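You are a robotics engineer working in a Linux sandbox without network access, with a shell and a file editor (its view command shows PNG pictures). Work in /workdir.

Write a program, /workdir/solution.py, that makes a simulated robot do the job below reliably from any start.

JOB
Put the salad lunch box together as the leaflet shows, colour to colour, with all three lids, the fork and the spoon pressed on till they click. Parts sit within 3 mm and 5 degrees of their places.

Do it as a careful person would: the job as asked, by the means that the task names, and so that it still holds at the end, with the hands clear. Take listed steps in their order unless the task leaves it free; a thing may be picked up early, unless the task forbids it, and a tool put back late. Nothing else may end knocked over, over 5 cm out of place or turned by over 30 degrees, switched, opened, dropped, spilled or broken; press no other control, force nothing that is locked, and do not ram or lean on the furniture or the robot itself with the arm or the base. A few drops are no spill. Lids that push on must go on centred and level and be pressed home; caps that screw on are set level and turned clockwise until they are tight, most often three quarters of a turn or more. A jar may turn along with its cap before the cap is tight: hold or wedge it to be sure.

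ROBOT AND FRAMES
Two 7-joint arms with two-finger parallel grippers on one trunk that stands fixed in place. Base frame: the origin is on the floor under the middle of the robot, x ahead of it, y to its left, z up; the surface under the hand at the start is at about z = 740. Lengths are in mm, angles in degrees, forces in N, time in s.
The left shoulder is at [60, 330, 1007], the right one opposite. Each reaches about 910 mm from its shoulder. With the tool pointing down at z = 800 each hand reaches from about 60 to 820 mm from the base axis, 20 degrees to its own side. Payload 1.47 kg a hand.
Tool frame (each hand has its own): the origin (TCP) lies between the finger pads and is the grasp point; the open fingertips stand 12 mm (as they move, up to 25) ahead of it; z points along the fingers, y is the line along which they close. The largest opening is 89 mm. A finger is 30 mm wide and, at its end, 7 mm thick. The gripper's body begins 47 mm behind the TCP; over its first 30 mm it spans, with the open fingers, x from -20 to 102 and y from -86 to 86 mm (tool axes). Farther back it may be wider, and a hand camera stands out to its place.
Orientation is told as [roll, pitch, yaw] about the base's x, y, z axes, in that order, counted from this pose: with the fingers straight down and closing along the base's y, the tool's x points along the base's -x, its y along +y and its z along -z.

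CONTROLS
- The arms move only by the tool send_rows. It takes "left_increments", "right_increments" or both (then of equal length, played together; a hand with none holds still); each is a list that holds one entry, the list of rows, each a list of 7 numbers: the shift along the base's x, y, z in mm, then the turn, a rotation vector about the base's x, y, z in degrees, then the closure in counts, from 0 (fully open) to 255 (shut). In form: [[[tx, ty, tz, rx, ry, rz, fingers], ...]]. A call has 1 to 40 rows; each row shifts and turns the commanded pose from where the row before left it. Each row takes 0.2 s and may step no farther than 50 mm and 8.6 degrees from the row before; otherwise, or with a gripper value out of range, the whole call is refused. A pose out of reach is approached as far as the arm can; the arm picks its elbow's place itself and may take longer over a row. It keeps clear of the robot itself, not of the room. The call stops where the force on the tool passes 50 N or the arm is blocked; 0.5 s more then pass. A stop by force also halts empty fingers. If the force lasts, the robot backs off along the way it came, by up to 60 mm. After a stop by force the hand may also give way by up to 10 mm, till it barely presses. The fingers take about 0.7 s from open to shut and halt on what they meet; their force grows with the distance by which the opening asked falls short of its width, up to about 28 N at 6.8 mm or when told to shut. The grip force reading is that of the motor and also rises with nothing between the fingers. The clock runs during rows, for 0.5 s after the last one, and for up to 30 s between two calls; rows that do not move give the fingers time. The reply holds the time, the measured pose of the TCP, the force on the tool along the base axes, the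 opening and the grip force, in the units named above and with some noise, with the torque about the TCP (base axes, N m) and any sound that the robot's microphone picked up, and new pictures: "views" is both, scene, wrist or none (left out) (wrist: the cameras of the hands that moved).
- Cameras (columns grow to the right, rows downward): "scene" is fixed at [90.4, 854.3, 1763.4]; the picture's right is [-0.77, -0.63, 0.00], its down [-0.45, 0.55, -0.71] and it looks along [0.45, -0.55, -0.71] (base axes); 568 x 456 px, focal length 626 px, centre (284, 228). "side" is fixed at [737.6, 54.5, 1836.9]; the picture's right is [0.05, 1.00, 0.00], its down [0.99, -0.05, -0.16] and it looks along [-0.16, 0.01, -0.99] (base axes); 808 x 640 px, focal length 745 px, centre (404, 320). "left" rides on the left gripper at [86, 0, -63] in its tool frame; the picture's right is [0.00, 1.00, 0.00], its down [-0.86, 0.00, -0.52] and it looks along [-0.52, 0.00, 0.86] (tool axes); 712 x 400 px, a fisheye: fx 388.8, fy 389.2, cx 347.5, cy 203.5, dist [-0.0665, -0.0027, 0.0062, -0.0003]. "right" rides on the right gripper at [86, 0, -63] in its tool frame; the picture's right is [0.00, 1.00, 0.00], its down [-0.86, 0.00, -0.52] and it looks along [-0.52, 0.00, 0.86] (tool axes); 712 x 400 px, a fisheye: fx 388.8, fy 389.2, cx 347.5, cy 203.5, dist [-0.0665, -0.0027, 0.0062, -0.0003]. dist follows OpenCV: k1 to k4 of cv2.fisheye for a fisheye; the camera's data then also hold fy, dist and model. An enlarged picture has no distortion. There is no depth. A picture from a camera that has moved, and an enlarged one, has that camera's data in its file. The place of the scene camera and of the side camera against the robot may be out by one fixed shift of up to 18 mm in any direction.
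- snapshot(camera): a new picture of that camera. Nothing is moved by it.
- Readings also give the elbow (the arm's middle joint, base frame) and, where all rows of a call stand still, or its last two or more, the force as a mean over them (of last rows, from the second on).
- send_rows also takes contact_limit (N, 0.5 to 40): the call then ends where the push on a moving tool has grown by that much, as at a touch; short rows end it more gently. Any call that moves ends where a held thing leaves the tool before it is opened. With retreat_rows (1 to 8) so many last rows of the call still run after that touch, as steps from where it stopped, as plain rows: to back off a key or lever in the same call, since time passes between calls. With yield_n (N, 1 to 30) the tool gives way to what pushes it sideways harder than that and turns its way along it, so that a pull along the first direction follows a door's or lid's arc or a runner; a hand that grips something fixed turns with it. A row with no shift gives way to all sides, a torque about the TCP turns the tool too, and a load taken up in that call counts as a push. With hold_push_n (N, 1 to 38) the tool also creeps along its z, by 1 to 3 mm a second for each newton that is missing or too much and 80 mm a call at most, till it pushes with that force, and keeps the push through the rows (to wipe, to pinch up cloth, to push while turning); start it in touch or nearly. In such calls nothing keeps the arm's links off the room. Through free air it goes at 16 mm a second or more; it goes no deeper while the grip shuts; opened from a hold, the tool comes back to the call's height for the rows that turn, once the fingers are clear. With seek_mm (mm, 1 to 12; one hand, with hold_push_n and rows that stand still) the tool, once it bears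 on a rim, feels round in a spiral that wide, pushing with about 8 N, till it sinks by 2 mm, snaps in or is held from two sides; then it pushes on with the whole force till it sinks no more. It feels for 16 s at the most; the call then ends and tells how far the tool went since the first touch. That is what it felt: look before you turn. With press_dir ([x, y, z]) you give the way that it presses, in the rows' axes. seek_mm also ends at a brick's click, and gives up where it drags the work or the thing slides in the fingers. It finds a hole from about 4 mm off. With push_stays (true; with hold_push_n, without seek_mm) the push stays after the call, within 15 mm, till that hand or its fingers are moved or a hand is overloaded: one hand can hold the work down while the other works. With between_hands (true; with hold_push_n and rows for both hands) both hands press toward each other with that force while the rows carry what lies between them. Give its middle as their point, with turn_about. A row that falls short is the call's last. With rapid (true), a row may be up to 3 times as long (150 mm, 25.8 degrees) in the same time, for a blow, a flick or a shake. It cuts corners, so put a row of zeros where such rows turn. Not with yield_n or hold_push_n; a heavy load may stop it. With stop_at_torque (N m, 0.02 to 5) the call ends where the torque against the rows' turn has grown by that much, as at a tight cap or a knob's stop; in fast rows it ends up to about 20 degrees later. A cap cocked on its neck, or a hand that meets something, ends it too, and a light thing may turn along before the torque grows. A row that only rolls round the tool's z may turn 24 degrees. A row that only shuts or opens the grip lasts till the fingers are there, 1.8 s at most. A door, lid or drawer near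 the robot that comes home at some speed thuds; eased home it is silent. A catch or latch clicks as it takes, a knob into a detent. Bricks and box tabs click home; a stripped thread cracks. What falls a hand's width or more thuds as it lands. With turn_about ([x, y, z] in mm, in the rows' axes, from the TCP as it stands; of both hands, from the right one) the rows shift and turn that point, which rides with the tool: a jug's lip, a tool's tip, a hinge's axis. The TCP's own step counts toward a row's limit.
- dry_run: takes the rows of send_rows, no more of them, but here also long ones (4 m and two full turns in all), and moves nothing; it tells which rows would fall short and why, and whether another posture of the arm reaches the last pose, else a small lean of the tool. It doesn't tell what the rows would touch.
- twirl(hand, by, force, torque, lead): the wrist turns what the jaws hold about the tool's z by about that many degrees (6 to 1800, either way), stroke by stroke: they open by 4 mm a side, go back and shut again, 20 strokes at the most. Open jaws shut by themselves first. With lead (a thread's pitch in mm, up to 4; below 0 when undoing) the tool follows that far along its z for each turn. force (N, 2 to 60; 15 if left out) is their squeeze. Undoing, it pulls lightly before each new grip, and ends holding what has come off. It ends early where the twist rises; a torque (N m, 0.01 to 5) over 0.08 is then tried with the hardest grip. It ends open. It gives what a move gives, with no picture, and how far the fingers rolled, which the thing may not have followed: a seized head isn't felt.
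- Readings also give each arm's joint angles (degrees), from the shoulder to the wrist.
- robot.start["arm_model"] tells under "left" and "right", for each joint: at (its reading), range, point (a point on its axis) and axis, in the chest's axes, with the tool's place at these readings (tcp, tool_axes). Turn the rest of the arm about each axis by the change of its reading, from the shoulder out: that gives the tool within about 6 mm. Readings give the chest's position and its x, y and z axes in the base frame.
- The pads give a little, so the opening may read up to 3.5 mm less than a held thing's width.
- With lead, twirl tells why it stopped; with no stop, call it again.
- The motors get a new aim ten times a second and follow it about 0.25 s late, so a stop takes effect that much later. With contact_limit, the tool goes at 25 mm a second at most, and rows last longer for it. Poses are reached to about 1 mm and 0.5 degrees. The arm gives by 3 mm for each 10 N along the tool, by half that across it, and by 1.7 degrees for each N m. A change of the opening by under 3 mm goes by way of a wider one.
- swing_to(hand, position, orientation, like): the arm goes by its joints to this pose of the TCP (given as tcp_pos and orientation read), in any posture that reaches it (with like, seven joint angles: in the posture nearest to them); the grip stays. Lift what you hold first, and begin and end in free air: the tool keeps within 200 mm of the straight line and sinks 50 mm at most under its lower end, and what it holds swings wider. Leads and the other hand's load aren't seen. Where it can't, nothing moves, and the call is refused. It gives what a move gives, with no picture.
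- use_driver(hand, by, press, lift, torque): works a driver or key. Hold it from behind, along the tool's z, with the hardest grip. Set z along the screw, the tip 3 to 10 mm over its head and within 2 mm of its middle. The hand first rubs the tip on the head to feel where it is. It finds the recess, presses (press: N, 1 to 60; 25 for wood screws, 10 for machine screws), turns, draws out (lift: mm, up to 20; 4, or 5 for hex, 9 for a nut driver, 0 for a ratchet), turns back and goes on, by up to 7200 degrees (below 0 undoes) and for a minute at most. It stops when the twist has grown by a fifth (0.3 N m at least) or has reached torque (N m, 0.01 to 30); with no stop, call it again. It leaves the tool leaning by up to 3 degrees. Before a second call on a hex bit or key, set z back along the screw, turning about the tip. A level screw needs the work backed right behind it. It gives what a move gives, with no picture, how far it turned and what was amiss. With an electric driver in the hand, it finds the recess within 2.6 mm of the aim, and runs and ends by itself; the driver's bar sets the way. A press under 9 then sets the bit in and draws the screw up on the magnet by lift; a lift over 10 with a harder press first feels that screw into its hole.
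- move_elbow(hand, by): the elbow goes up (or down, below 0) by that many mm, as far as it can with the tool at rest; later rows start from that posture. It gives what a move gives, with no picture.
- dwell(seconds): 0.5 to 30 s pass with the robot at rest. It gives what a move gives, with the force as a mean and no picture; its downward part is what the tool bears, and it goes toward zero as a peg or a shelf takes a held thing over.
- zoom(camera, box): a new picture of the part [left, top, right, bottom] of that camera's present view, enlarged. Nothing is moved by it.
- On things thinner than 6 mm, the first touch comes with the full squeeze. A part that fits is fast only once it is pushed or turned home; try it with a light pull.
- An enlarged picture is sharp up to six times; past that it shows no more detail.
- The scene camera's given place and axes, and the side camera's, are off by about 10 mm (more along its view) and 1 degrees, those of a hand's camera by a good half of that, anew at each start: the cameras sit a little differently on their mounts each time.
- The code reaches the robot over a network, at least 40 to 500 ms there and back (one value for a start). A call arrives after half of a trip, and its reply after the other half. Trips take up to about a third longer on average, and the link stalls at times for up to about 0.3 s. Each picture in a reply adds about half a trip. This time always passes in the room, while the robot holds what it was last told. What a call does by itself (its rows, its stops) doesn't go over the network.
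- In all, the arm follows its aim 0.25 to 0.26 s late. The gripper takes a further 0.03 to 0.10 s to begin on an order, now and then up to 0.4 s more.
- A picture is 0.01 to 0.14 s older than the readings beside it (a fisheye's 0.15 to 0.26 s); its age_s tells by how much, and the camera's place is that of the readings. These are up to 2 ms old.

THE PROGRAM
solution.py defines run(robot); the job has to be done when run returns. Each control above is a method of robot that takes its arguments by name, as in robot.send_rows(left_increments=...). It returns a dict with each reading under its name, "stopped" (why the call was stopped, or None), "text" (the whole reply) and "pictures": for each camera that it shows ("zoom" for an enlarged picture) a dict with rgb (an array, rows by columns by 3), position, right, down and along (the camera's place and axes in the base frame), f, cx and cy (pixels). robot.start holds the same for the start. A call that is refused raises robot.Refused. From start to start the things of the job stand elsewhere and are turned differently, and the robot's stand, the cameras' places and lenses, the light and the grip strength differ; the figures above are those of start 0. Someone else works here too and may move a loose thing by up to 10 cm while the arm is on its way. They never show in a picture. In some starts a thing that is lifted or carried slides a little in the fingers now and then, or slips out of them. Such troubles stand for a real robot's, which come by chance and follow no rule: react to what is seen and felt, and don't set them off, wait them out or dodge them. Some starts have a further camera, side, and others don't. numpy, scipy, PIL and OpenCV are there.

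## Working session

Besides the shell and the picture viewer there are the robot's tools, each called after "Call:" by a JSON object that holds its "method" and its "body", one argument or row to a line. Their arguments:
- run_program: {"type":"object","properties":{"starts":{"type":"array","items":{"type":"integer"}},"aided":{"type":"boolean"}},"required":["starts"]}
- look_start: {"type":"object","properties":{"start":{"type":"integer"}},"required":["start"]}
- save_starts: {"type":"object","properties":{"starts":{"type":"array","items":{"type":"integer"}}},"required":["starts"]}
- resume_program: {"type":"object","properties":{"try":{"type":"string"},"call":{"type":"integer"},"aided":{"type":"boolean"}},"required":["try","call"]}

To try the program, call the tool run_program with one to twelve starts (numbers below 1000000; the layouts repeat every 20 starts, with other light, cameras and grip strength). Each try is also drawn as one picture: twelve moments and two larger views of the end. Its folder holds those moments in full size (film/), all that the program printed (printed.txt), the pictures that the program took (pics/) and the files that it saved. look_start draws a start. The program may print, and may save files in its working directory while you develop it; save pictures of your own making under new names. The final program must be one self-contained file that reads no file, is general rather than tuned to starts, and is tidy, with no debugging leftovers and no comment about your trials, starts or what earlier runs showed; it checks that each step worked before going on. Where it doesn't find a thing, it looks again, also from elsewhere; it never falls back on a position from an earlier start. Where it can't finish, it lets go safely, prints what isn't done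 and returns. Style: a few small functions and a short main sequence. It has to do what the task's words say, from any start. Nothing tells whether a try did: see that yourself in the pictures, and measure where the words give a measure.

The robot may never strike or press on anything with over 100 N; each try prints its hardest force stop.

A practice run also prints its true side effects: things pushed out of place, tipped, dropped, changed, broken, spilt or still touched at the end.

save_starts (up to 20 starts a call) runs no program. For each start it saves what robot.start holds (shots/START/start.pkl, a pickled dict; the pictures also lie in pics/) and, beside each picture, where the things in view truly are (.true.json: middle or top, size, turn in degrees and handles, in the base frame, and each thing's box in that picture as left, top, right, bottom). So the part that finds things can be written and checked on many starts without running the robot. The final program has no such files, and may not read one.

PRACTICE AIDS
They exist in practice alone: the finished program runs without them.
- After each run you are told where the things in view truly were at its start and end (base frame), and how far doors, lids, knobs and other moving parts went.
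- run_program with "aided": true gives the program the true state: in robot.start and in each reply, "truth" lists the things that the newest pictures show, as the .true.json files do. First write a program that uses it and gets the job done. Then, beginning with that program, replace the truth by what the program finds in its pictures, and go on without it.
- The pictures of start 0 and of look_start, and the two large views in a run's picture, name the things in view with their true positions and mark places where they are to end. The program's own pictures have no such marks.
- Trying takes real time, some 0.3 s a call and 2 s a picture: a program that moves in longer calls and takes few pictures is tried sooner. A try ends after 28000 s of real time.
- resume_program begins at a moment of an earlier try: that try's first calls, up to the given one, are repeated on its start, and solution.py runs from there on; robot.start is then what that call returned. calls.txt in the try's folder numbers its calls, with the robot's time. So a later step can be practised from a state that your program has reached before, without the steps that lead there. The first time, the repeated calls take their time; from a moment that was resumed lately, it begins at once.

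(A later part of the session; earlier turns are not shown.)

Call:
{"method": "run_program", "body": {
  "starts": [17],
  "aided": true
}}

```text
start 17: the program ran to its end; ended at 7 s after 9 calls; force stops 0; side effects: none; picture: runs/002_start17/film.png
truly, at the start (base frame, mm): freezer pack middle [702.0, 282.0, 761.0], turned 0.0 degrees; freezer pack middle [608.0, 535.0, 761.0], turned -68.0 degrees; drain grid middle [464.0, 402.0, 765.0], turned 168.0 degrees; long divider middle [679.0, -49.0, 778.0], turned -90.0 degrees; short divider middle [667.0, 477.0, 778.0], turned 0.0 degrees; dressing pot middle [597.0, 367.0, 774.0], turned -170.0 degrees; crouton pot middle [532.0, 191.0, 774.0], turned -14.0 degrees; dressing lid middle [396.0, 154.0, 747.0], turned 59.0 degrees; crouton lid middle [543.0, -40.0, 759.0], turned 1.0 degrees; lunch box lid middle [645.0, -279.0, 767.0], turned 2.0 degrees; lunch fork middle [479.0, 149.0, 764.0], turned -90.0 degrees; lunch spoon middle [479.0, -30.0, 764.0], turned -90.0 degrees; lunch board middle [617.0, 112.0, 759.0], turned -90.0 degrees; lunch tub middle [677.0, 112.0, 785.0], turned -90.0 degrees
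truly, at the end (base frame, mm): freezer pack middle [702.0, 282.0, 761.0], turned 0.0 degrees; freezer pack middle [608.0, 535.0, 761.0], turned -68.0 degrees; drain grid middle [464.0, 402.0, 765.0], turned 168.0 degrees; long divider middle [679.0, -49.0, 778.0], turned -90.0 degrees; short divider middle [667.0, 477.0, 778.0], turned 0.0 degrees; dressing pot middle [597.0, 367.0, 774.0], turned -170.0 degrees; crouton pot middle [532.0, 191.0, 774.0], turned -14.0 degrees; dressing lid middle [396.0, 154.0, 747.0], turned 59.0 degrees; crouton lid middle [543.0, -40.0, 759.0], turned 1.0 degrees; lunch box lid middle [645.0, -279.0, 767.0], turned 2.0 degrees; lunch fork middle [479.0, 149.0, 764.0], turned -90.0 degrees; lunch spoon middle [479.0, -30.0, 764.0], turned -90.0 degrees; lunch tub middle [677.0, 112.0, 785.0], turned -90.0 degrees; lunch leaflet middle [905.0, 94.0, 873.0], turned -89.0 degrees; lunch board middle [617.0, 112.0, 759.0], turned -90.0 degrees
, 785.0], 'size': [220.0, 160.0, 66.0], 'yaw': -90.0, 'tilt': 0, 'foot_top_z': [752.0, 818.0]}, {'name': 'lunch leaflet', 'centre': [905.0, 94.0, 873.0], 'size': [420.0, 193.0, 265.0], 'yaw': -89.0, 'tilt': 0, 'foot_top_z': [740.0, 1005.0]}, {'name': 'lunch board', 'centre': [617.0, 112.0, 759.0], 'size': [860.0, 330.0, 38.0], 'yaw': -90.0, 'tilt': 0, 'foot_top_z': [740.0, 778.0]}]
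1.95 times; it has an f, cx and cy of its own {'position': array([ 596.2,  112.9, 1041. ]), 'right': array([0.0036, 1.    , 0.0024]), 'down': array([ 0.5559, -0.004 ,  0.8312]), 'along': array([ 0.8312, -0.0017, -0.5559]), 'f': 757.1, 'cx': 349.0, 'cy': 601.1, 'age_s': 0.219, 'rgb': (712, 712, 3)}
2.09 times; it has an f, cx and cy of its own {'position': array([ 596.2,  112.8, 1041. ]), 'right': array([0.0036, 1.    , 0.0024]), 'down': array([ 0.556 , -0.004 ,  0.8312]), 'along': array([ 0.8312, -0.0017, -0.556 ]), 'f': 811.0, 'cx': 349.2, 'cy': 241.7, 'age_s': 0.241, 'rgb': (712, 712, 3)}
4.49 times; it has an f, cx and cy of its own {'position': array([ 355.7,   89.9, 1848.9]), 'right': array([-0.0049, -1.    ,  0.    ]), 'down': array([-0.98  ,  0.0048, -0.1989]), 'along': array([ 0.1989, -0.001 , -0.98  ]), 'f': 3305.9, 'cx': 781.1, 'cy': 1436.4, 'age_s': 0.117, 'rgb': (640, 808, 3)}
4.49 times; it has an f, cx and cy of its own {'position': array([ 355.7,   89.9, 1848.9]), 'right': array([-0.0049, -1.    ,  0.    ]), 'down': array([-0.98  ,  0.0048, -0.1989]), 'along': array([ 0.1989, -0.001 , -0.98  ]), 'f': 3305.9, 'cx': 62.8, 'cy': 1436.4, 'age_s': 0.105, 'rgb': (640, 808, 3)}
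4.49 times; it has an f, cx and cy of its own {'position': array([ 355.7,   89.9, 1848.9]), 'right': array([-0.0049, -1.    ,  0.    ]), 'down': array([-0.98  ,  0.0048, -0.1989]), 'along': array([ 0.1989, -0.001 , -0.98  ]), 'f': 3305.9, 'cx': 781.1, 'cy': 1172.9, 'age_s': 0.104, 'rgb': (640, 808, 3)}
4.49 times; it has an f, cx and cy of its own {'position': array([ 355.7,   89.9, 1848.9]), 'right': array([-0.0049, -1.    ,  0.    ]), 'down': array([-0.98  ,  0.0048, -0.1989]), 'along': array([ 0.1989, -0.001 , -0.98  ]), 'f': 3305.9, 'cx': 62.8, 'cy': 1172.9, 'age_s': 0.102, 'rgb': (640, 808, 3)}
3.67 times; it has an f, cx and cy of its own {'position': array([ 355.7,   89.9, 1848.9]), 'right': array([-0.0049, -1.    ,  0.    ]), 'down': array([-0.98  ,  0.0048, -0.1989]), 'along': array([ 0.1989, -0.001 , -0.98  ]), 'f': 2704.8, 'cx': 382.0, 'cy': 586.3, 'age_s': 0.101, 'rgb': (640, 808, 3)}
```

```bash
cd /workdir; ls runs runs/*17 runs/*17/pics; head -c 1500 runs/*17/printed.txt; grep -n -A22 "^t:" runs/*17/printed.txt | head -60 | cut -c1-300; cat runs/*17/calls.txt
```

```text
runs:
002_start17

runs/002_start17:
calls.txt
film
film.png
pics
printed.txt
solution.py

runs/002_start17/pics:
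000_left.json
000_left.png
000_right.json
000_right.png
000_scene.json
000_scene.png
000_side.json
000_side.png
002_left.json
002_left.png
003_zoom.json
003_zoom.png
004_zoom.json
004_zoom.png
005_zoom.json
005_zoom.png
006_zoom.json
006_zoom.png
008_zoom.json
008_zoom.png
009_zoom.json
009_zoom.png
010_zoom.json
010_zoom.png
/workdir/runs/002_start17 True 3.13.15 (main, Aug  5 2026, 12:25:43) [GCC 15.3.0] 2
['Refused', 'start']
[{'name': 'freezer pack', 'centre': [702.0, 282.0, 761.0], 'size': [104.0, 50.0, 18.0], 'yaw': 0.0, 'tilt': 0, 'foot_top_z': [752.0, 770.0]}, {'name': 'freezer pack', 'centre': [608.0, 535.0, 761.0], 'size': [104.0, 50.0, 18.0], 'yaw': -68.0, 'tilt': 0, 'foot_top_z': [752.0, 770.0]}, {'name': 'drain grid', 'centre': [464.0, 402.0, 765.0], 'size': [124.0, 151.0, 27.0], 'yaw': 168.0, 'tilt': 0, 'foot_top_z': [752.0, 779.0]}, {'name': 'long divider', 'centre': [679.0, -49.0, 778.0], 'size': [9.0, 153.0, 52.0], 'yaw': -90.0, 'tilt': 3, 'foot_top_z': [752.0, 804.0]}, {'name': 'short divider', 'centre': [667.0, 477.0, 778.0], 'size': [3.0, 78.0, 52.0], 'yaw': 0.0, 'tilt': 0, 'foot_top_z': [752.0, 804.0]}, {'name': 'dressing pot', 'centre': [597.0, 367.0, 774.0], 'size': [44.0, 44.0, 44.0], 'yaw': -170.0, 'tilt': 0, 'foot_top_z': [752.0, 796.0]}, {'name': 'crouton pot', 'centre': [532.0, 191.0, 774.0], 'size': [44.0, 44.0, 44.0], 'yaw': -14.0, 'tilt': 0, 'foot_top_z': [752.0, 796.0]}, {'name': 'dressing lid', 'centre': [396.0, 154.0, 747.0], 'size': [51.0, 51.0, 14.0], 'yaw': 59.0, 'tilt': 0, 'foot_top_z': [740.0, 754.0]}, {'name': 'crouton lid', 'centre': [543.0, -40.0, 759.0], 'size': [51.0, 51.0, 14.0], 'yaw': 1.0, 'tilt': 0, 'foot_top_z': [752.0, 766.0]}, {'name': 'lunch box lid', 'centre': [645.0, -279.0, 767.0], 'size': [227.0, 167.0, 31.0], 'yaw':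 2.0, 'tilt': 0, 'foot_top4:t: 2.7
5-left_tcp_pos: [700.3, 112.0, 1020.3]
6-left_orientation: [0.2, -25.0, -0.3]
7-left_contact_force: [0.2, 0.5, -0.3]
8-left_ft_torque: [-0.05, 0.05, -0.03]
9-left_width: 88.8
10-left_grasp_force: 0.0
11-left_joint angles: [-0.9, 24.8, 27.7, 86.4, -27.1, 50.4, -144.3]
12-left_elbow: [223.9, 308.1, 1254.6]
13-right_tcp_pos: [374.8, -113.9, 1068.4]
14-right_orientation: [0.0, 0.0, 0.0]
15-right_contact_force: [-0.6, 0.1, 0.0]
16-right_ft_torque: [0.01, -0.03, 0.0]
17-right_width: 89.0
18-right_grasp_force: 0.0
19-right_joint angles: [61.9, -20.8, -22.7, 119.3, -8.0, 80.1, -138.0]
20-right_elbow: [50.8, -393.4, 1298.4]
21-chest position: [-0.2, 0.1, 1006.9]
22-chest axes: [[1.0, 0.0, 0.0], [0.0, 1.0, 0.0], [0.0, 0.0, 1.0]]
23-taken
24-[{'name': 'freezer pack', 'centre': [702.0, 282.0, 761.0], 'size': [104.0, 50.0, 18.0], 'yaw': 0.0, 'tilt': 0, 'foot_top_z': [752.0, 770.0]}, {'name': 'freezer pack', 'centre': [608.0, 535.0, 761.0], 'size': [104.0, 50.0, 18.0], 'yaw': -68.0, 'tilt': 0, 'foot_top_z': [752.0, 770.0]}, {'name': 'dr
25-1.95 times; it has an f, cx and cy of its own {'position': array([ 596.2,  112.9, 1041. ]), 'right': array([0.0036, 1.    , 0.0024]), 'down': array([ 0.5559, -0.004 ,  0.8312]), 'along': array([ 0.8312, -0.0017, -0.5559]), 'f': 757.1, 'cx': 349.0, 'cy': 601.1, 'age_s': 0.219, 'rgb': (712, 712, 3)
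26-2.09 times; it has an f, cx and cy of its own {'position': array([ 596.2,  112.8, 1041. ]), 'right': array([0.0036, 1.    , 0.0024]), 'down': array([ 0.556 , -0.004 ,  0.8312]), 'along': array([ 0.8312, -0.0017, -0.556 ]), 'f': 811.0, 'cx': 349.2, 'cy': 241.7, 'age_s': 0.241, 'rgb': (712, 712, 3)
1 2.7 s swing_to
2 3.0 s snapshot
3 3.5 s zoom
4 4.0 s zoom
5 4.6 s zoom
6 5.1 s zoom
7 5.6 s zoom
8 6.2 s zoom
9 6.7 s zoom
```

View /workdir/runs/002_start17/pics/002_left.png

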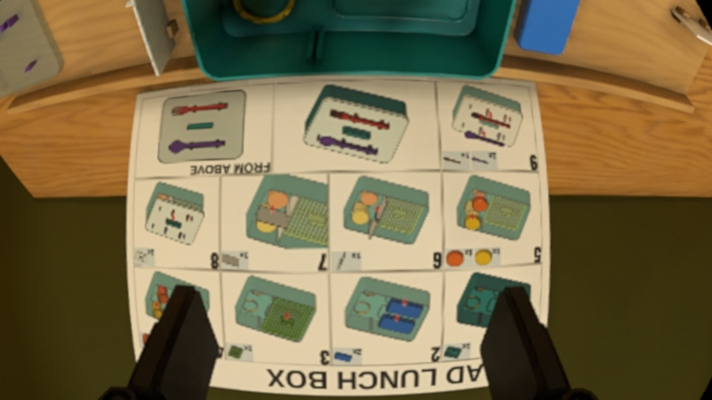

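View /workdir/runs/002_start17/pics/003_zoom.png

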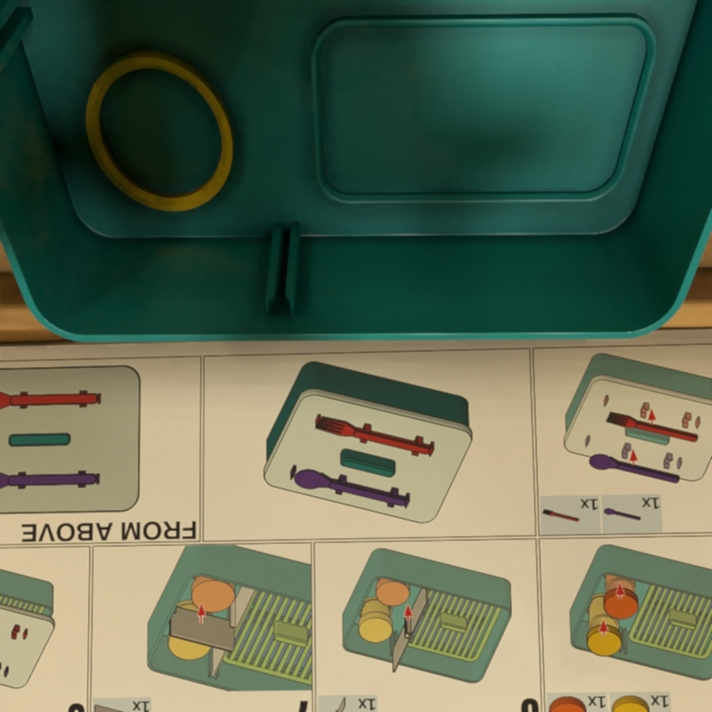

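```bash
cd /workdir; mkdir -p dev; cat > dev/mont.py <<'E'
import sys, numpy as np
from PIL import Image, ImageDraw
def mont(files,out,cols=2,scale=1.0,rot=False):
    ims=[Image.open(f).convert('RGB') for f in files]
    if rot: ims=[i.rotate(180) for i in ims]
    ims=[i.resize((int(i.width*scale),int(i.height*scale)),Image.LANCZOS) for i in ims]
    w=max(i.width for i in ims); h=max(i.height for i in ims)
    rows=(len(ims)+cols-1)//cols
    M=Image.new('RGB',(w*cols,h*rows))
    for j,(i,f) in enumerate(zip(ims,files)):
        ImageDraw.Draw(i).text((2,2),'/'.join(x for x in f.split('/')[-3:] if x!='pics'),fill=(255,255,0))
        M.paste(i,(j%cols*w,j//cols*h))
    M.save(out)
if __name__=='__main__':
    a=sys.argv[1:]
    rot='-r' in a
    a=[x for x in a if x!='-r']
    mont(a[2:],'/tmp/m.png',int(a[0]),float(a[1]),rot)
E
cd runs/002_start17/pics; python3 /workdir/dev/mont.py 2 1 005_zoom.png 006_zoom.png 008_zoom.png 009_zoom.png
```

```text
(no output)
```

View /tmp/m.png

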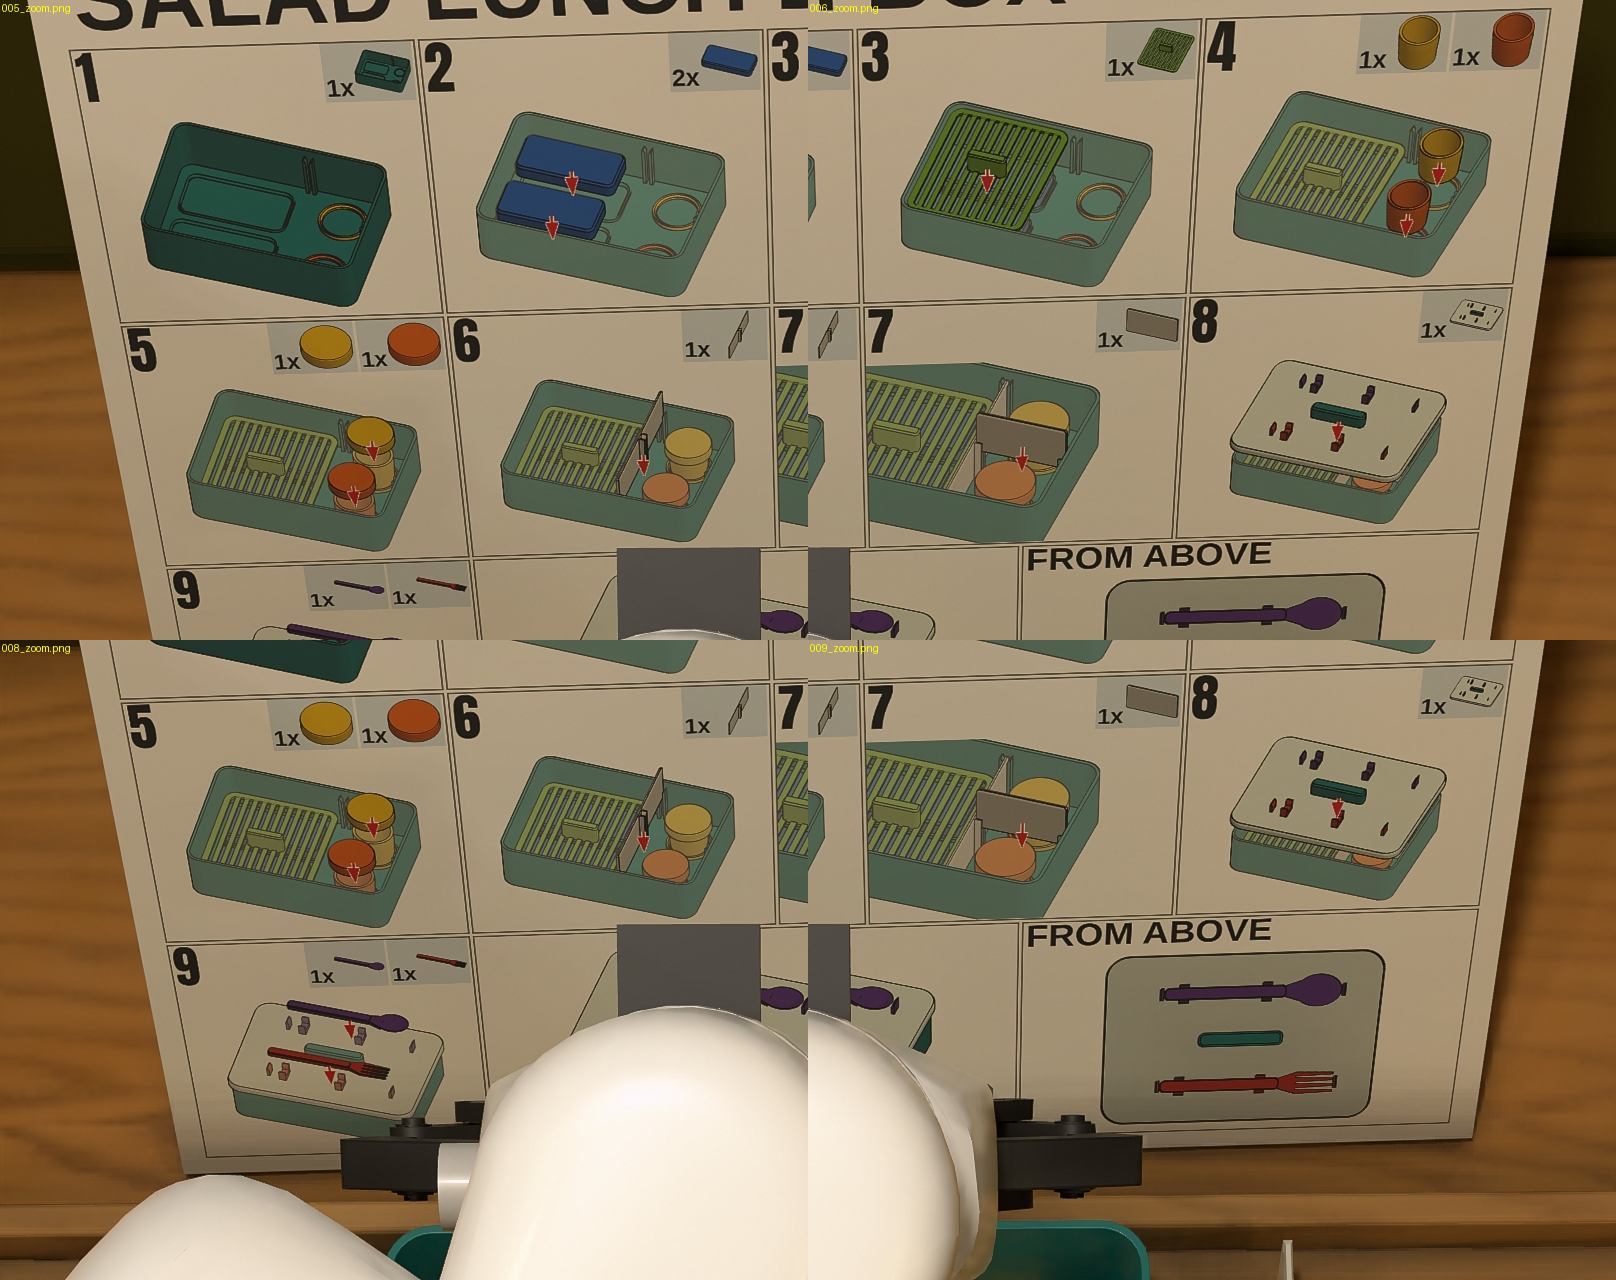

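```bash
cd /workdir; cat > dev/lib.py <<'E'
import numpy as np, pickle, os, sys, time
from scipy.spatial.transform import Rotation as Rot
R0=np.diag([-1.,1,-1])
def ori(r,p,y): return Rot.from_euler('xyz',[r,p,y],degrees=True).as_matrix()@R0
def rpy(R): return Rot.from_matrix(R@R0.T).as_euler('xyz',degrees=True)
class Bot:
    def __init__(s,robot):
        s.r=robot; s.st=dict(robot.start); s.grip={'left':0,'right':0}; s.log=[]
    def upd(s,r):
        s.st.update(r); return r
    def pose(s,h): return np.array(s.st[h+'_tcp_pos']), ori(*s.st[h+'_orientation'])
    def rows(s,h,rows,**k):
        return s.upd(s.r.send_rows(**{h+'_increments':[[[float(x) for x in r] for r in rows]]},**k))
    def move(s,h,p=None,R=None,g=None,step=35,rs=7,hold=0,**k):
        p0,Ra=s.pose(h)
        if g is not None: s.grip[h]=g
        d=np.zeros(3) if p is None else np.array(p,float)-p0
        w=np.zeros(3) if R is None else Rot.from_matrix(R@Ra.T).as_rotvec(degrees=True)
        n=int(max(1,np.ceil(np.linalg.norm(d)/step),np.ceil(np.linalg.norm(w)/rs)))
        n=min(n,40-hold)
        return s.rows(h,[[*(d/n),*(w/n),s.grip[h]]]*n+[[0]*6+[s.grip[h]]]*hold,**k)
    def show(s,h,tag=''):
        st=s.st; print(tag,st['t'],st[h+'_tcp_pos'],st[h+'_orientation'],'F',st[h+'_contact_force'],'w',st[h+'_width'],st[h+'_grasp_force'],'q',st[h+'_joint angles'],st.get('stopped'))
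    def zoom(s,cam,box,tag=''):
        r=s.r.zoom(camera=cam,box=[float(b) for b in box]); p=r['pictures']['zoom']
        s.log.append(dict(tag=tag,cam=cam,pic=p,st={k:v for k,v in s.st.items() if k not in('pictures',)},truth=r.get('truth')))
        return p
    def snap(s,cam,tag=''):
        r=s.r.snapshot(camera=cam); p=r['pictures'][cam]
        s.log.append(dict(tag=tag,cam=cam,pic=p,st={k:v for k,v in s.st.items() if k not in('pictures',)},truth=r.get('truth')))
        return p
    def view(s,h,P,dist,R):
        c=np.array([86,0,-63.]); a=np.array([-0.516,0,0.857])
        p=np.array(P,float)-R@(c+a*dist)
        s.move(h,p,R,hold=1); s.show(h,'view')
    def save(s): pickle.dump(s.log,open('log.pkl','wb'))
E
cat > solution.py <<'E'
import sys; sys.path.insert(0,'/workdir/dev')
from lib import *
def run(robot):
    b=Bot(robot); t=time.time()
    b.show('left')
    for i in range(3):
        r=b.rows('left',[[10,0,0,0,0,0,0]]); b.show('left')
    r=b.rows('left',[[0,0,0,0,0,0,0]]*3); b.show('left'); print(r['text'], r.keys())
    print('time',time.time()-t)
    for box in ([0,0,712,400],[100,0,600,400],[148,0,548,400],[148,200,548,400]):
        t=time.time(); p=b.zoom('left',box,'wide'); print(box,p['f'],p['cx'],p['cy'],p['along'],p['rgb'].shape,time.time()-t)
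    p0,R=b.pose('left')
    for P in ([760,330,800],[780,330,800],[800,330,800],[759,4,780]):
        r=robot.dry_run(left_increments=[[[*map(float,np.array(P)-p0),0,0,0,0]]]); print(P,r['text'],r.keys())
    # gripper seen by the other hand
    b.move('left',[480,0,900],ori(0,0,90)); b.show('left')
    b.move('right',[420,-250,1000],ori(0,0,0)); b.show('right')
    b.view('right',[480,0,925],260,ori(0,-50,30)); 
    r=robot.swing_to(hand='right',position=[480,-170,980],orientation=[0,-50,90]); b.upd(r); b.show('right')
    b.view('right',[480,0,930],260,ori(0,-59,90))
    for g in (0,64,110,160,210,255):
        b.move('left',g=g,hold=2); b.show('left',g)
        b.zoom('right',[188,44,508,364],'grip%d'%g)
    b.move('left',R=ori(0,0,0),hold=2); b.show('left')
    b.zoom('right',[148,0,548,400],'gripside')
    b.snap('left','closed')
    b.snap('side'); b.snap('scene')
    b.save()
E
```

```text
(no output)
```

Call:
{"method": "run_program", "body": {
  "starts": [17]
}}

```text
start 17: the program ran to its end; ended at 41 s after 34 calls; force stops 0; side effects: none; picture: runs/003_start17/film.png
truly, at the start (base frame, mm): freezer pack middle [702.0, 282.0, 761.0], turned 0.0 degrees; freezer pack middle [608.0, 535.0, 761.0], turned -68.0 degrees; drain grid middle [464.0, 402.0, 765.0], turned 168.0 degrees; long divider middle [679.0, -49.0, 778.0], turned -90.0 degrees; short divider middle [667.0, 477.0, 778.0], turned 0.0 degrees; dressing pot middle [597.0, 367.0, 774.0], turned -170.0 degrees; crouton pot middle [532.0, 191.0, 774.0], turned -14.0 degrees; dressing lid middle [396.0, 154.0, 747.0], turned 59.0 degrees; crouton lid middle [543.0, -40.0, 759.0], turned 1.0 degrees; lunch box lid middle [645.0, -279.0, 767.0], turned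 2.0 degrees; lunch fork middle [479.0, 149.0, 764.0], turned -90.0 degrees; lunch spoon middle [479.0, -30.0, 764.0], turned -90.0 degrees; lunch board middle [617.0, 112.0, 759.0], turned -90.0 degrees; lunch tub middle [677.0, 112.0, 785.0], turned -90.0 degrees
truly, at the end (base frame, mm): freezer pack middle [702.0, 282.0, 761.0], turned 0.0 degrees; freezer pack middle [608.0, 535.0, 761.0], turned -68.0 degrees; drain grid middle [464.0, 402.0, 765.0], turned 168.0 degrees; long divider middle [679.0, -49.0, 778.0], turned -90.0 degrees; short divider middle [667.0, 477.0, 778.0], turned 0.0 degrees; dressing pot middle [597.0, 367.0, 774.0], turned -170.0 degrees; crouton pot middle [532.0, 191.0, 774.0], turned -14.0 degrees; dressing lid middle [396.0, 154.0, 747.0], turned 59.0 degrees; crouton lid middle [543.0, -40.0, 759.0], turned 1.0 degrees; lunch box lid middle [645.0, -279.0, 767.0], turned 2.0 degrees; lunch fork middle [479.0, 149.0, 764.0], turned -90.0 degrees; lunch spoon middle [479.0, -30.0, 764.0], turned -90.0 degrees; lunch board middle [617.0, 112.0, 759.0], turned -90.0 degrees; lunch tub middle [677.0, 112.0, 785.0], turned -90.0 degrees; lunch leaflet middle [905.0, 94.0, 873.0], turned -89.0 degrees
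354.8 183.8 [ 0.5182 -0.001  -0.8553] (712, 712, 3) 1.3730523586273193
[760, 330, 800] every row is in reach dict_keys(['stopped', 'text', 'every row is in reach', 'pictures'])
[780, 330, 800] every row is in reach dict_keys(['stopped', 'text', 'every row is in reach', 'pictures'])
[800, 330, 800] left hand would fall short: row 1 (row 1: joint 1, 7 at its end (1 is at the shoulder); short by 21.0 mm and 0.0 degrees; no clear posture reaches the last pose from here; it does with the tool turned by [0.0, -15.0, 0.0] degrees about the base axes) dict_keys(['stopped', 'text', 'left hand would fall short', 'pictures'])
[759, 4, 780] left hand would fall short: row 1 (row 1: the arm is stretched; short by 59.0 mm and 0.0 degrees; no clear posture reaches the last pose from here; it does with the tool turned by [0.0, -30.0, 0.0] degrees about the base axes) dict_keys(['stopped', 'text', 'left hand would fall short', 'pictures'])
 11.7 [480.7, -0.9, 899.9] [0.1, 0.2, 90.1] F [0.0, -0.5, -0.5] w 88.8 0.0 q [79.2, 22.3, -46.2, 107.3, 19.0, 58.3, -64.9] None
 13.5 [421.0, -250.0, 999.2] [0.1, 0.1, 0.0] F [-0.9, -0.1, 0.3] w 89.0 0.1 q [53.4, -25.6, -35.2, 131.5, -15.2, 70.6, -153.9] None
view 16.3 [345.3, -76.2, 990.6] [0.0, -50.2, 29.9] F [0.2, 0.5, 0.2] w 89.0 0.0 q [36.3, -43.8, -0.7, 169.9, -52.0, 6.2, -124.6] None
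 21.0 [480.7, -169.8, 980.6] [0.0, -49.9, 90.0] F [-0.2, 0.6, 0.0] w 89.0 0.0 q [1.7, -4.4, -2.4, 129.9, 55.1, 68.4, 61.2] None
view 22.4 [479.4, -161.6, 970.9] [0.1, -59.0, 90.0] F [-0.6, 0.1, -0.6] w 89.0 0.0 q [0.9, -0.7, -4.0, 131.1, 63.6, 72.7, 52.8] None
0 23.8 [480.2, -1.0, 899.7] [0.1, 0.2, 89.9] F [0.5, 0.2, -0.6] w 88.8 0.0 q [79.3, 22.2, -46.1, 107.5, 18.9, 58.1, -65.0] None
64 26.0 [480.2, -1.0, 899.7] [0.1, 0.2, 89.9] F [0.4, -0.4, 0.0] w 66.8 0.1 q [79.3, 22.2, -46.1, 107.5, 18.9, 58.1, -65.0] None
110 28.2 [480.2, -1.0, 899.7] [0.1, 0.2, 89.9] F [0.3, 0.2, -0.1] w 50.8 0.1 q [79.3, 22.2, -46.1, 107.5, 18.9, 58.1, -65.0] None
160 30.3 [480.2, -1.0, 899.7] [0.1, 0.2, 89.9] F [-0.1, 0.2, 0.3] w 32.8 0.0 q [79.3, 22.2, -46.1, 107.5, 18.9, 58.1, -65.1] None
210 32.5 [480.2, -1.0, 899.7] [0.1, 0.2, 89.9] F [-0.6, 0.7, 0.3] w 16.1 0.1 q [79.3, 22.2, -46.1, 107.5, 18.9, 58.1, -65.0] None
255 34.6 [480.2, -1.0, 899.7] [0.1, 0.2, 89.9] F [-0.3, 0.1, 0.1] w 0.0 22.2 q [79.3, 22.2, -46.1, 107.5, 18.9, 58.1, -65.0] None
 39.0 [479.2, -1.3, 899.8] [0.0, -0.1, -0.1] F [-0.2, -0.1, -0.6] w 0.0 22.4 q [67.7, 18.5, -32.4, 108.1, 11.7, 56.6, -149.9] None
```

```bash
cd /workdir; d=$(ls -d runs/* | tail -1); cat $d/printed.txt | cut -c1-600; ls $d/pics/*.png
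```

```text
 0.0 [410.6, 213.5, 1033.8] [0.0, 0.0, 0.0] F [-0.3, 0.1, 0.1] w 88.8 0.0 q [85.8, -39.3, -50.9, 125.2, -29.7, 83.1, -133.9] None
 0.9 [420.5, 214.1, 1033.5] [0.0, 0.1, 0.0] F [-0.1, 0.5, -0.4] w 88.8 0.1 q [86.9, -37.8, -52.8, 123.7, -29.5, 82.6, -135.1] None
 1.9 [429.9, 213.8, 1033.9] [0.0, 0.1, 0.0] F [0.3, 0.4, -0.4] w 88.8 0.0 q [88.1, -36.2, -54.7, 122.1, -29.1, 82.1, -136.2] None
 3.0 [440.8, 214.2, 1034.1] [0.0, 0.1, 0.0] F [0.2, 0.5, 0.2] w 88.8 0.0 q [89.4, -34.6, -56.9, 120.3, -28.7, 81.5, -137.6] None
 4.4 [440.6, 214.1, 1034.2] [0.0, 0.0, 0.0] F [-0.7, -0.4, 0.2] w 88.8 0.0 q [89.4, -34.6, -56.8, 120.4, -28.7, 81.5, -137.5] None
t: 4.4
left_tcp_pos: [440.6, 214.1, 1034.2]
left_orientation: [0.0, 0.0, 0.0]
left_contact_force: [-0.7, -0.4, 0.2]
left_mean force: [-0.17, -0.13, -0.11]
left_ft_torque: [-0.02, -0.01, -0.04]
left_width: 88.8
left_grasp_force: 0.0
left_joint angles: [89.4, -34.6, -56.8, 120.4, -28.7, 81.5, -137.5]
left_elbow: [103.0, 474.7, 1261.9]
right_tcp_pos: [374.7, -114.0, 1068.3]
right_orientation: [0.0, 0.0, 0.0]
right_contact_force: [-0.4, 0.7, -0.5]
right_mean force: [-0.15, 0.06, 0.07]
right_ft_torque: [0.01, 0.01, 0.01]
right_width: 89.0
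right_grasp_force: 0.1
right_joint angles: [61.9, -20.8, -22.7, 119.3, -8.0, 80.1, -138.0]
right_elbow: [50.8, -393.4, 1298.4]
left joints allow a turn about the tool's z of: [70.0, -330.0]
chest position: [-0.2, -0.0, 1006.9]
chest axes: [[1.0, 0.0, 0.0], [0.0, 1.0, 0.0], [0.0, 0.0, 1.0]] dict_keys(['stopped', 'text', 't', 'left_tcp_pos', 'left_orientation', 'left_contact_force', 'left_mean force', 'left_ft_torque', 'left_width', 'left_grasp_force', 'left_joint angles', 'left_elbow', 'right_tcp_pos', 'right_orientation', 'right_contact_force', 'right_mean force', 'right_ft_torque', 'right_width', 'right_grasp_force', 'right_joint angles', 'right_elbow', "left joints allow a turn about the tool's z of", 'chest position', 'chest axes', 'pictures'])
time 3.5372676849365234
[0, 0, 712, 400] 166.0 355.9 355.9 [ 0.5182 -0.001  -0.8553] (712, 712, 3) 1.5150678157806396
[100, 0, 600, 400] 385.6 350.3 362.7 [ 0.5182 -0.001  -0.8552] (712, 712, 3) 1.4932818412780762
[148, 0, 548, 400] 531.2 354.7 364.0 [ 0.5182 -0.001  -0.8552] (712, 712, 3) 1.5294461250305176
[148, 200, 548, 400] 537.1 354.8 183.8 [ 0.5182 -0.001  -0.8553] (712, 712, 3) 1.3730523586273193
[760, 330, 800] every row is in reach dict_keys(['stopped', 'text', 'every row is in reach', 'pictures'])
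[780, 330, 800] every row is in reach dict_keys(['stopped', 'text', 'every row is in reach', 'pictures'])
[800, 330, 800] left hand would fall short: row 1 (row 1: joint 1, 7 at its end (1 is at the shoulder); short by 21.0 mm and 0.0 degrees; no clear posture reaches the last pose from here; it does with the tool turned by [0.0, -15.0, 0.0] degrees about the base axes) dict_keys(['stopped', 'text', 'left hand would fall short', 'pictures'])
[759, 4, 780] left hand would fall short: row 1 (row 1: the arm is stretched; short by 59.0 mm and 0.0 degrees; no clear posture reaches the last pose from here; it does with the tool turned by [0.0, -30.0, 0.0] degrees about the base axes) dict_keys(['stopped', 'text', 'left hand would fall short', 'pictures'])
 11.7 [480.7, -0.9, 899.9] [0.1, 0.2, 90.1] F [0.0, -0.5, -0.5] w 88.8 0.0 q [79.2, 22.3, -46.2, 107.3, 19.0, 58.3, -64.9] None
 13.5 [421.0, -250.0, 999.2] [0.1, 0.1, 0.0] F [-0.9, -0.1, 0.3] w 89.0 0.1 q [53.4, -25.6, -35.2, 131.5, -15.2, 70.6, -153.9] None
view 16.3 [345.3, -76.2, 990.6] [0.0, -50.2, 29.9] F [0.2, 0.5, 0.2] w 89.0 0.0 q [36.3, -43.8, -0.7, 169.9, -52.0, 6.2, -124.6] None
 21.0 [480.7, -169.8, 980.6] [0.0, -49.9, 90.0] F [-0.2, 0.6, 0.0] w 89.0 0.0 q [1.7, -4.4, -2.4, 129.9, 55.1, 68.4, 61.2] None
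view 22.4 [479.4, -161.6, 970.9] [0.1, -59.0, 90.0] F [-0.6, 0.1, -0.6] w 89.0 0.0 q [0.9, -0.7, -4.0, 131.1, 63.6, 72.7, 52.8] None
0 23.8 [480.2, -1.0, 899.7] [0.1, 0.2, 89.9] F [0.5, 0.2, -0.6] w 88.8 0.0 q [79.3, 22.2, -46.1, 107.5, 18.9, 58.1, -65.0] None
64 26.0 [480.2, -1.0, 899.7] [0.1, 0.2, 89.9] F [0.4, -0.4, 0.0] w 66.8 0.1 q [79.3, 22.2, -46.1, 107.5, 18.9, 58.1, -65.0] None
110 28.2 [480.2, -1.0, 899.7] [0.1, 0.2, 89.9] F [0.3, 0.2, -0.1] w 50.8 0.1 q [79.3, 22.2, -46.1, 107.5, 18.9, 58.1, -65.0] None
160 30.3 [480.2, -1.0, 899.7] [0.1, 0.2, 89.9] F [-0.1, 0.2, 0.3] w 32.8 0.0 q [79.3, 22.2, -46.1, 107.5, 18.9, 58.1, -65.1] None
210 32.5 [480.2, -1.0, 899.7] [0.1, 0.2, 89.9] F [-0.6, 0.7, 0.3] w 16.1 0.1 q [79.3, 22.2, -46.1, 107.5, 18.9, 58.1, -65.0] None
255 34.6 [480.2, -1.0, 899.7] [0.1, 0.2, 89.9] F [-0.3, 0.1, 0.1] w 0.0 22.2 q [79.3, 22.2, -46.1, 107.5, 18.9, 58.1, -65.0] None
 39.0 [479.2, -1.3, 899.8] [0.0, -0.1, -0.1] F [-0.2, -0.1, -0.6] w 0.0 22.4 q [67.7, 18.5, -32.4, 108.1, 11.7, 56.6, -149.9] None
runs/003_start17/pics/000_left.png
runs/003_start17/pics/000_right.png
runs/003_start17/pics/000_scene.png
runs/003_start17/pics/000_side.png
runs/003_start17/pics/005_zoom.png
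runs/003_start17/pics/006_zoom.png
runs/003_start17/pics/008_zoom.png
runs/003_start17/pics/009_zoom.png
runs/003_start17/pics/022_zoom.png
runs/003_start17/pics/025_zoom.png
runs/003_start17/pics/027_zoom.png
runs/003_start17/pics/029_zoom.png
runs/003_start17/pics/032_zoom.png
runs/003_start17/pics/034_zoom.png
runs/003_start17/pics/037_zoom.png
runs/003_start17/pics/038_left.png
runs/003_start17/pics/039_side.png
runs/003_start17/pics/040_scene.png
```

```bash
cd /workdir/runs/003_start17/pics; python3 /workdir/dev/mont.py 3 0.8 022_zoom.png 027_zoom.png 034_zoom.png 037_zoom.png 038_left.png 006_zoom.png
```

```text
(no output)
```

View /tmp/m.png

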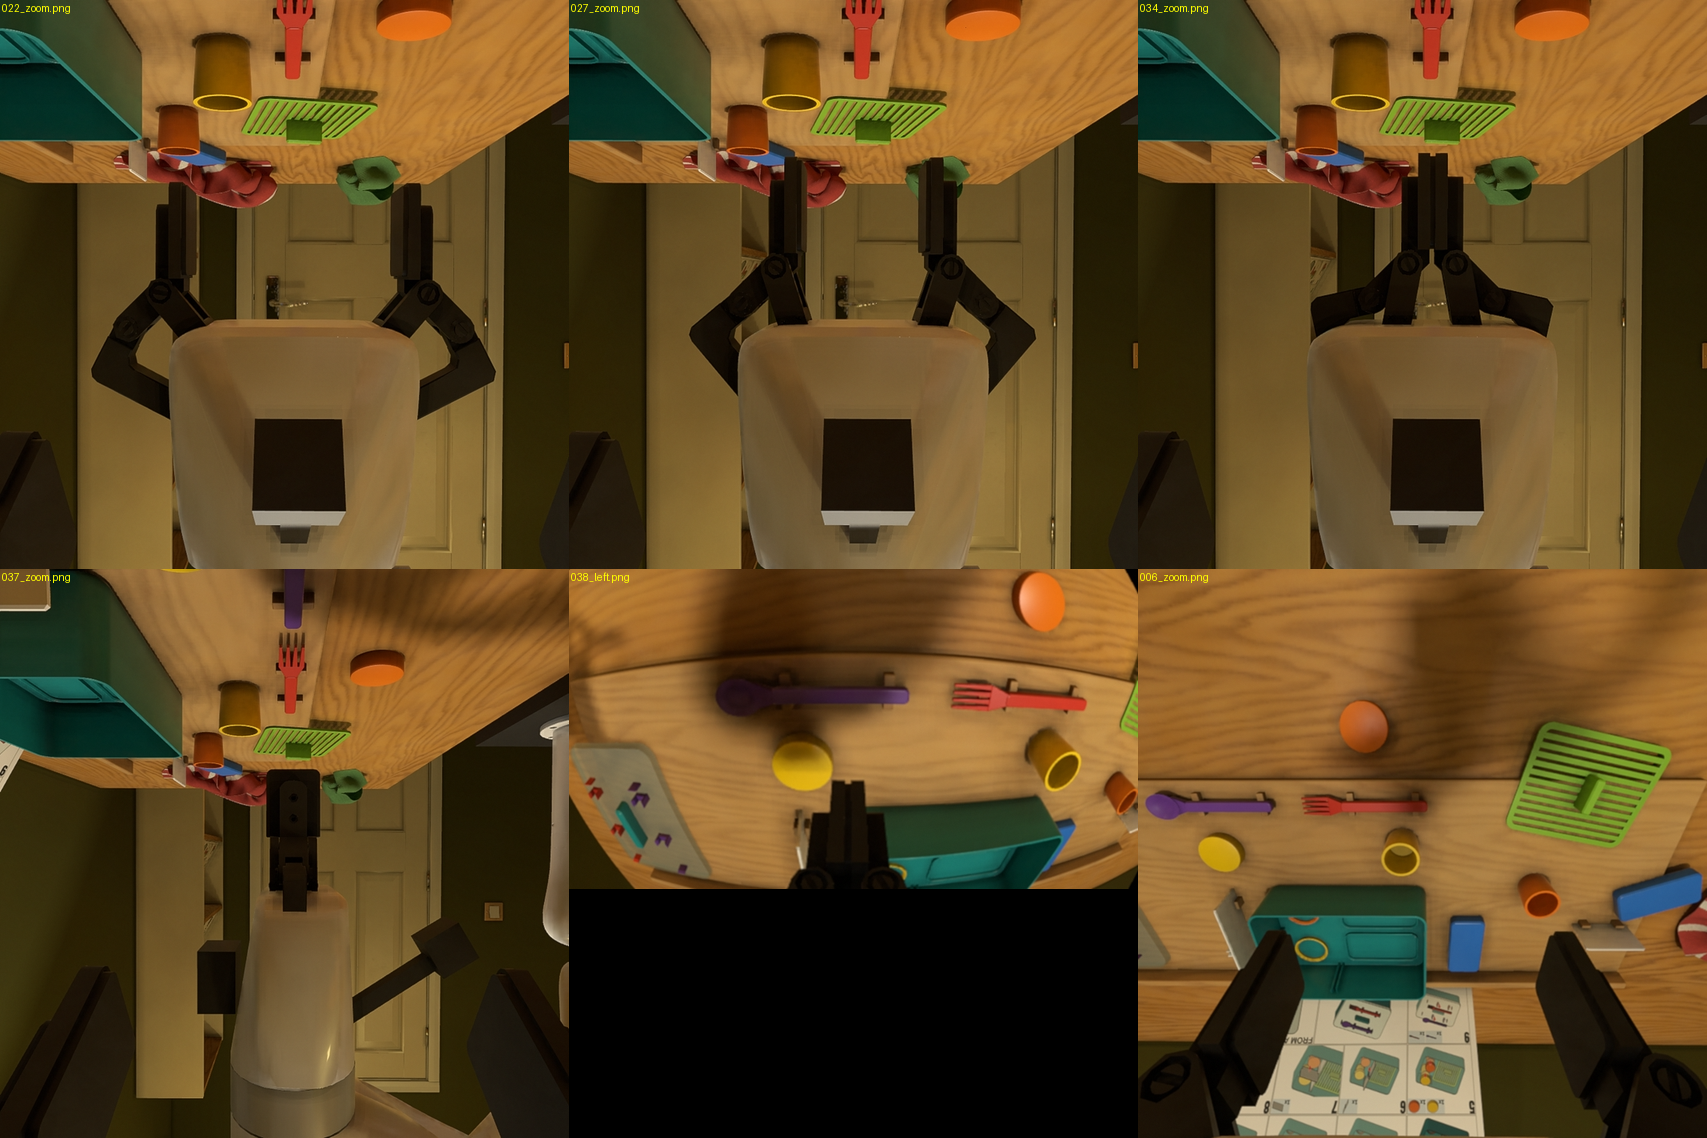

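```bash
cd /workdir; cat > solution.py <<'E'
import sys; sys.path.insert(0,'/workdir/dev')
from lib import *
def B(s): return [347.5-s/2,200-s/2,347.5+s/2,200+s/2]
def run(robot):
    b=Bot(robot)
    b.move('right',[300,-400,1050])
    def V(h,tag,P,d,o,s):
        b.view(h,P,d,ori(*o)); b.zoom(h,B(s),tag)
    for o in [(0,0,0),(0,30,0),(-25,15,0),(0,0,60),(0,0,120),(0,15,170)]:
        V('left','cal',[520,230,750],330,o,400)
    V('left','tub',[677,112,780],300,(0,5,90),340)
    V('left','tub',[677,112,780],300,(0,22,0),340)
    V('left','tub',[677,112,780],300,(0,-5,-25),340)
    V('left','tubR',[677,50,780],250,(0,15,0),260)
    V('left','tubR',[677,50,780],250,(-30,15,0),260)
    V('left','tubL',[677,160,760],250,(0,20,0),260)
    V('left','long',[679,-49,790],250,(0,5,0),230)
    V('left','long',[679,-49,790],250,(-35,15,0),260)
    V('left','short',[667,477,780],220,(0,25,0),200)
    V('left','short',[667,477,780],220,(0,-20,0),200)
    V('left','short',[667,477,780],220,(0,0,90),200)
    V('left','pack',[702,282,765],220,(0,0,90),220)
    V('left','pack',[702,282,765],220,(0,-10,0),220)
    V('left','grid',[464,402,765],250,(0,31,0),300)
    V('left','grid',[464,402,765],250,(0,-25,-12),300)
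    V('left','grid',[464,402,765],250,(0,-25,78),300)
    V('left','pot',[532,191,774],220,(0,-20,60),130)
    V('left','pot',[532,191,774],220,(0,31,0),130)
    V('left','fork',[479,149,764],220,(0,31,0),280)
    V('left','fork',[479,149,764],220,(0,-25,0),280)
    V('left','fork',[479,149,764],220,(0,-10,90),240)
    V('left','plid',[543,-40,760],220,(0,-25,0),130)
    V('left','plid',[543,-40,760],220,(0,25,0),130)
    b.move('left',[300,400,1050],ori(0,0,0))
    for o in [(0,0,0),(0,30,0),(25,15,0),(0,0,-60),(0,0,-120),(0,15,-170)]:
        V('right','cal',[520,-150,750],330,o,400)
    V('right','lid',[645,-279,767],280,(0,-15,-90),360)
    V('right','lidc',[590,-240,767],200,(0,-20,-90),160)
    V('right','lid',[645,-279,767],300,(0,28,0),340)
    V('right','lid',[645,-279,767],280,(0,-30,0),320)
    V('right','lidc',[590,-240,767],200,(0,-30,0),160)
    V('right','lidc',[590,-280,767],200,(0,31,0),240)
    V('right','long',[679,-49,790],250,(35,15,0),260)
    V('right','long',[679,-49,790],250,(0,12,0),130)
    V('right','tub',[677,112,780],300,(20,0,10),340)
    V('right','spoon',[479,-30,764],220,(0,31,0),280)
    V('right','spoon',[479,-30,764],220,(0,-30,0),280)
    b.save()
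E
```

```text
(no output)
```

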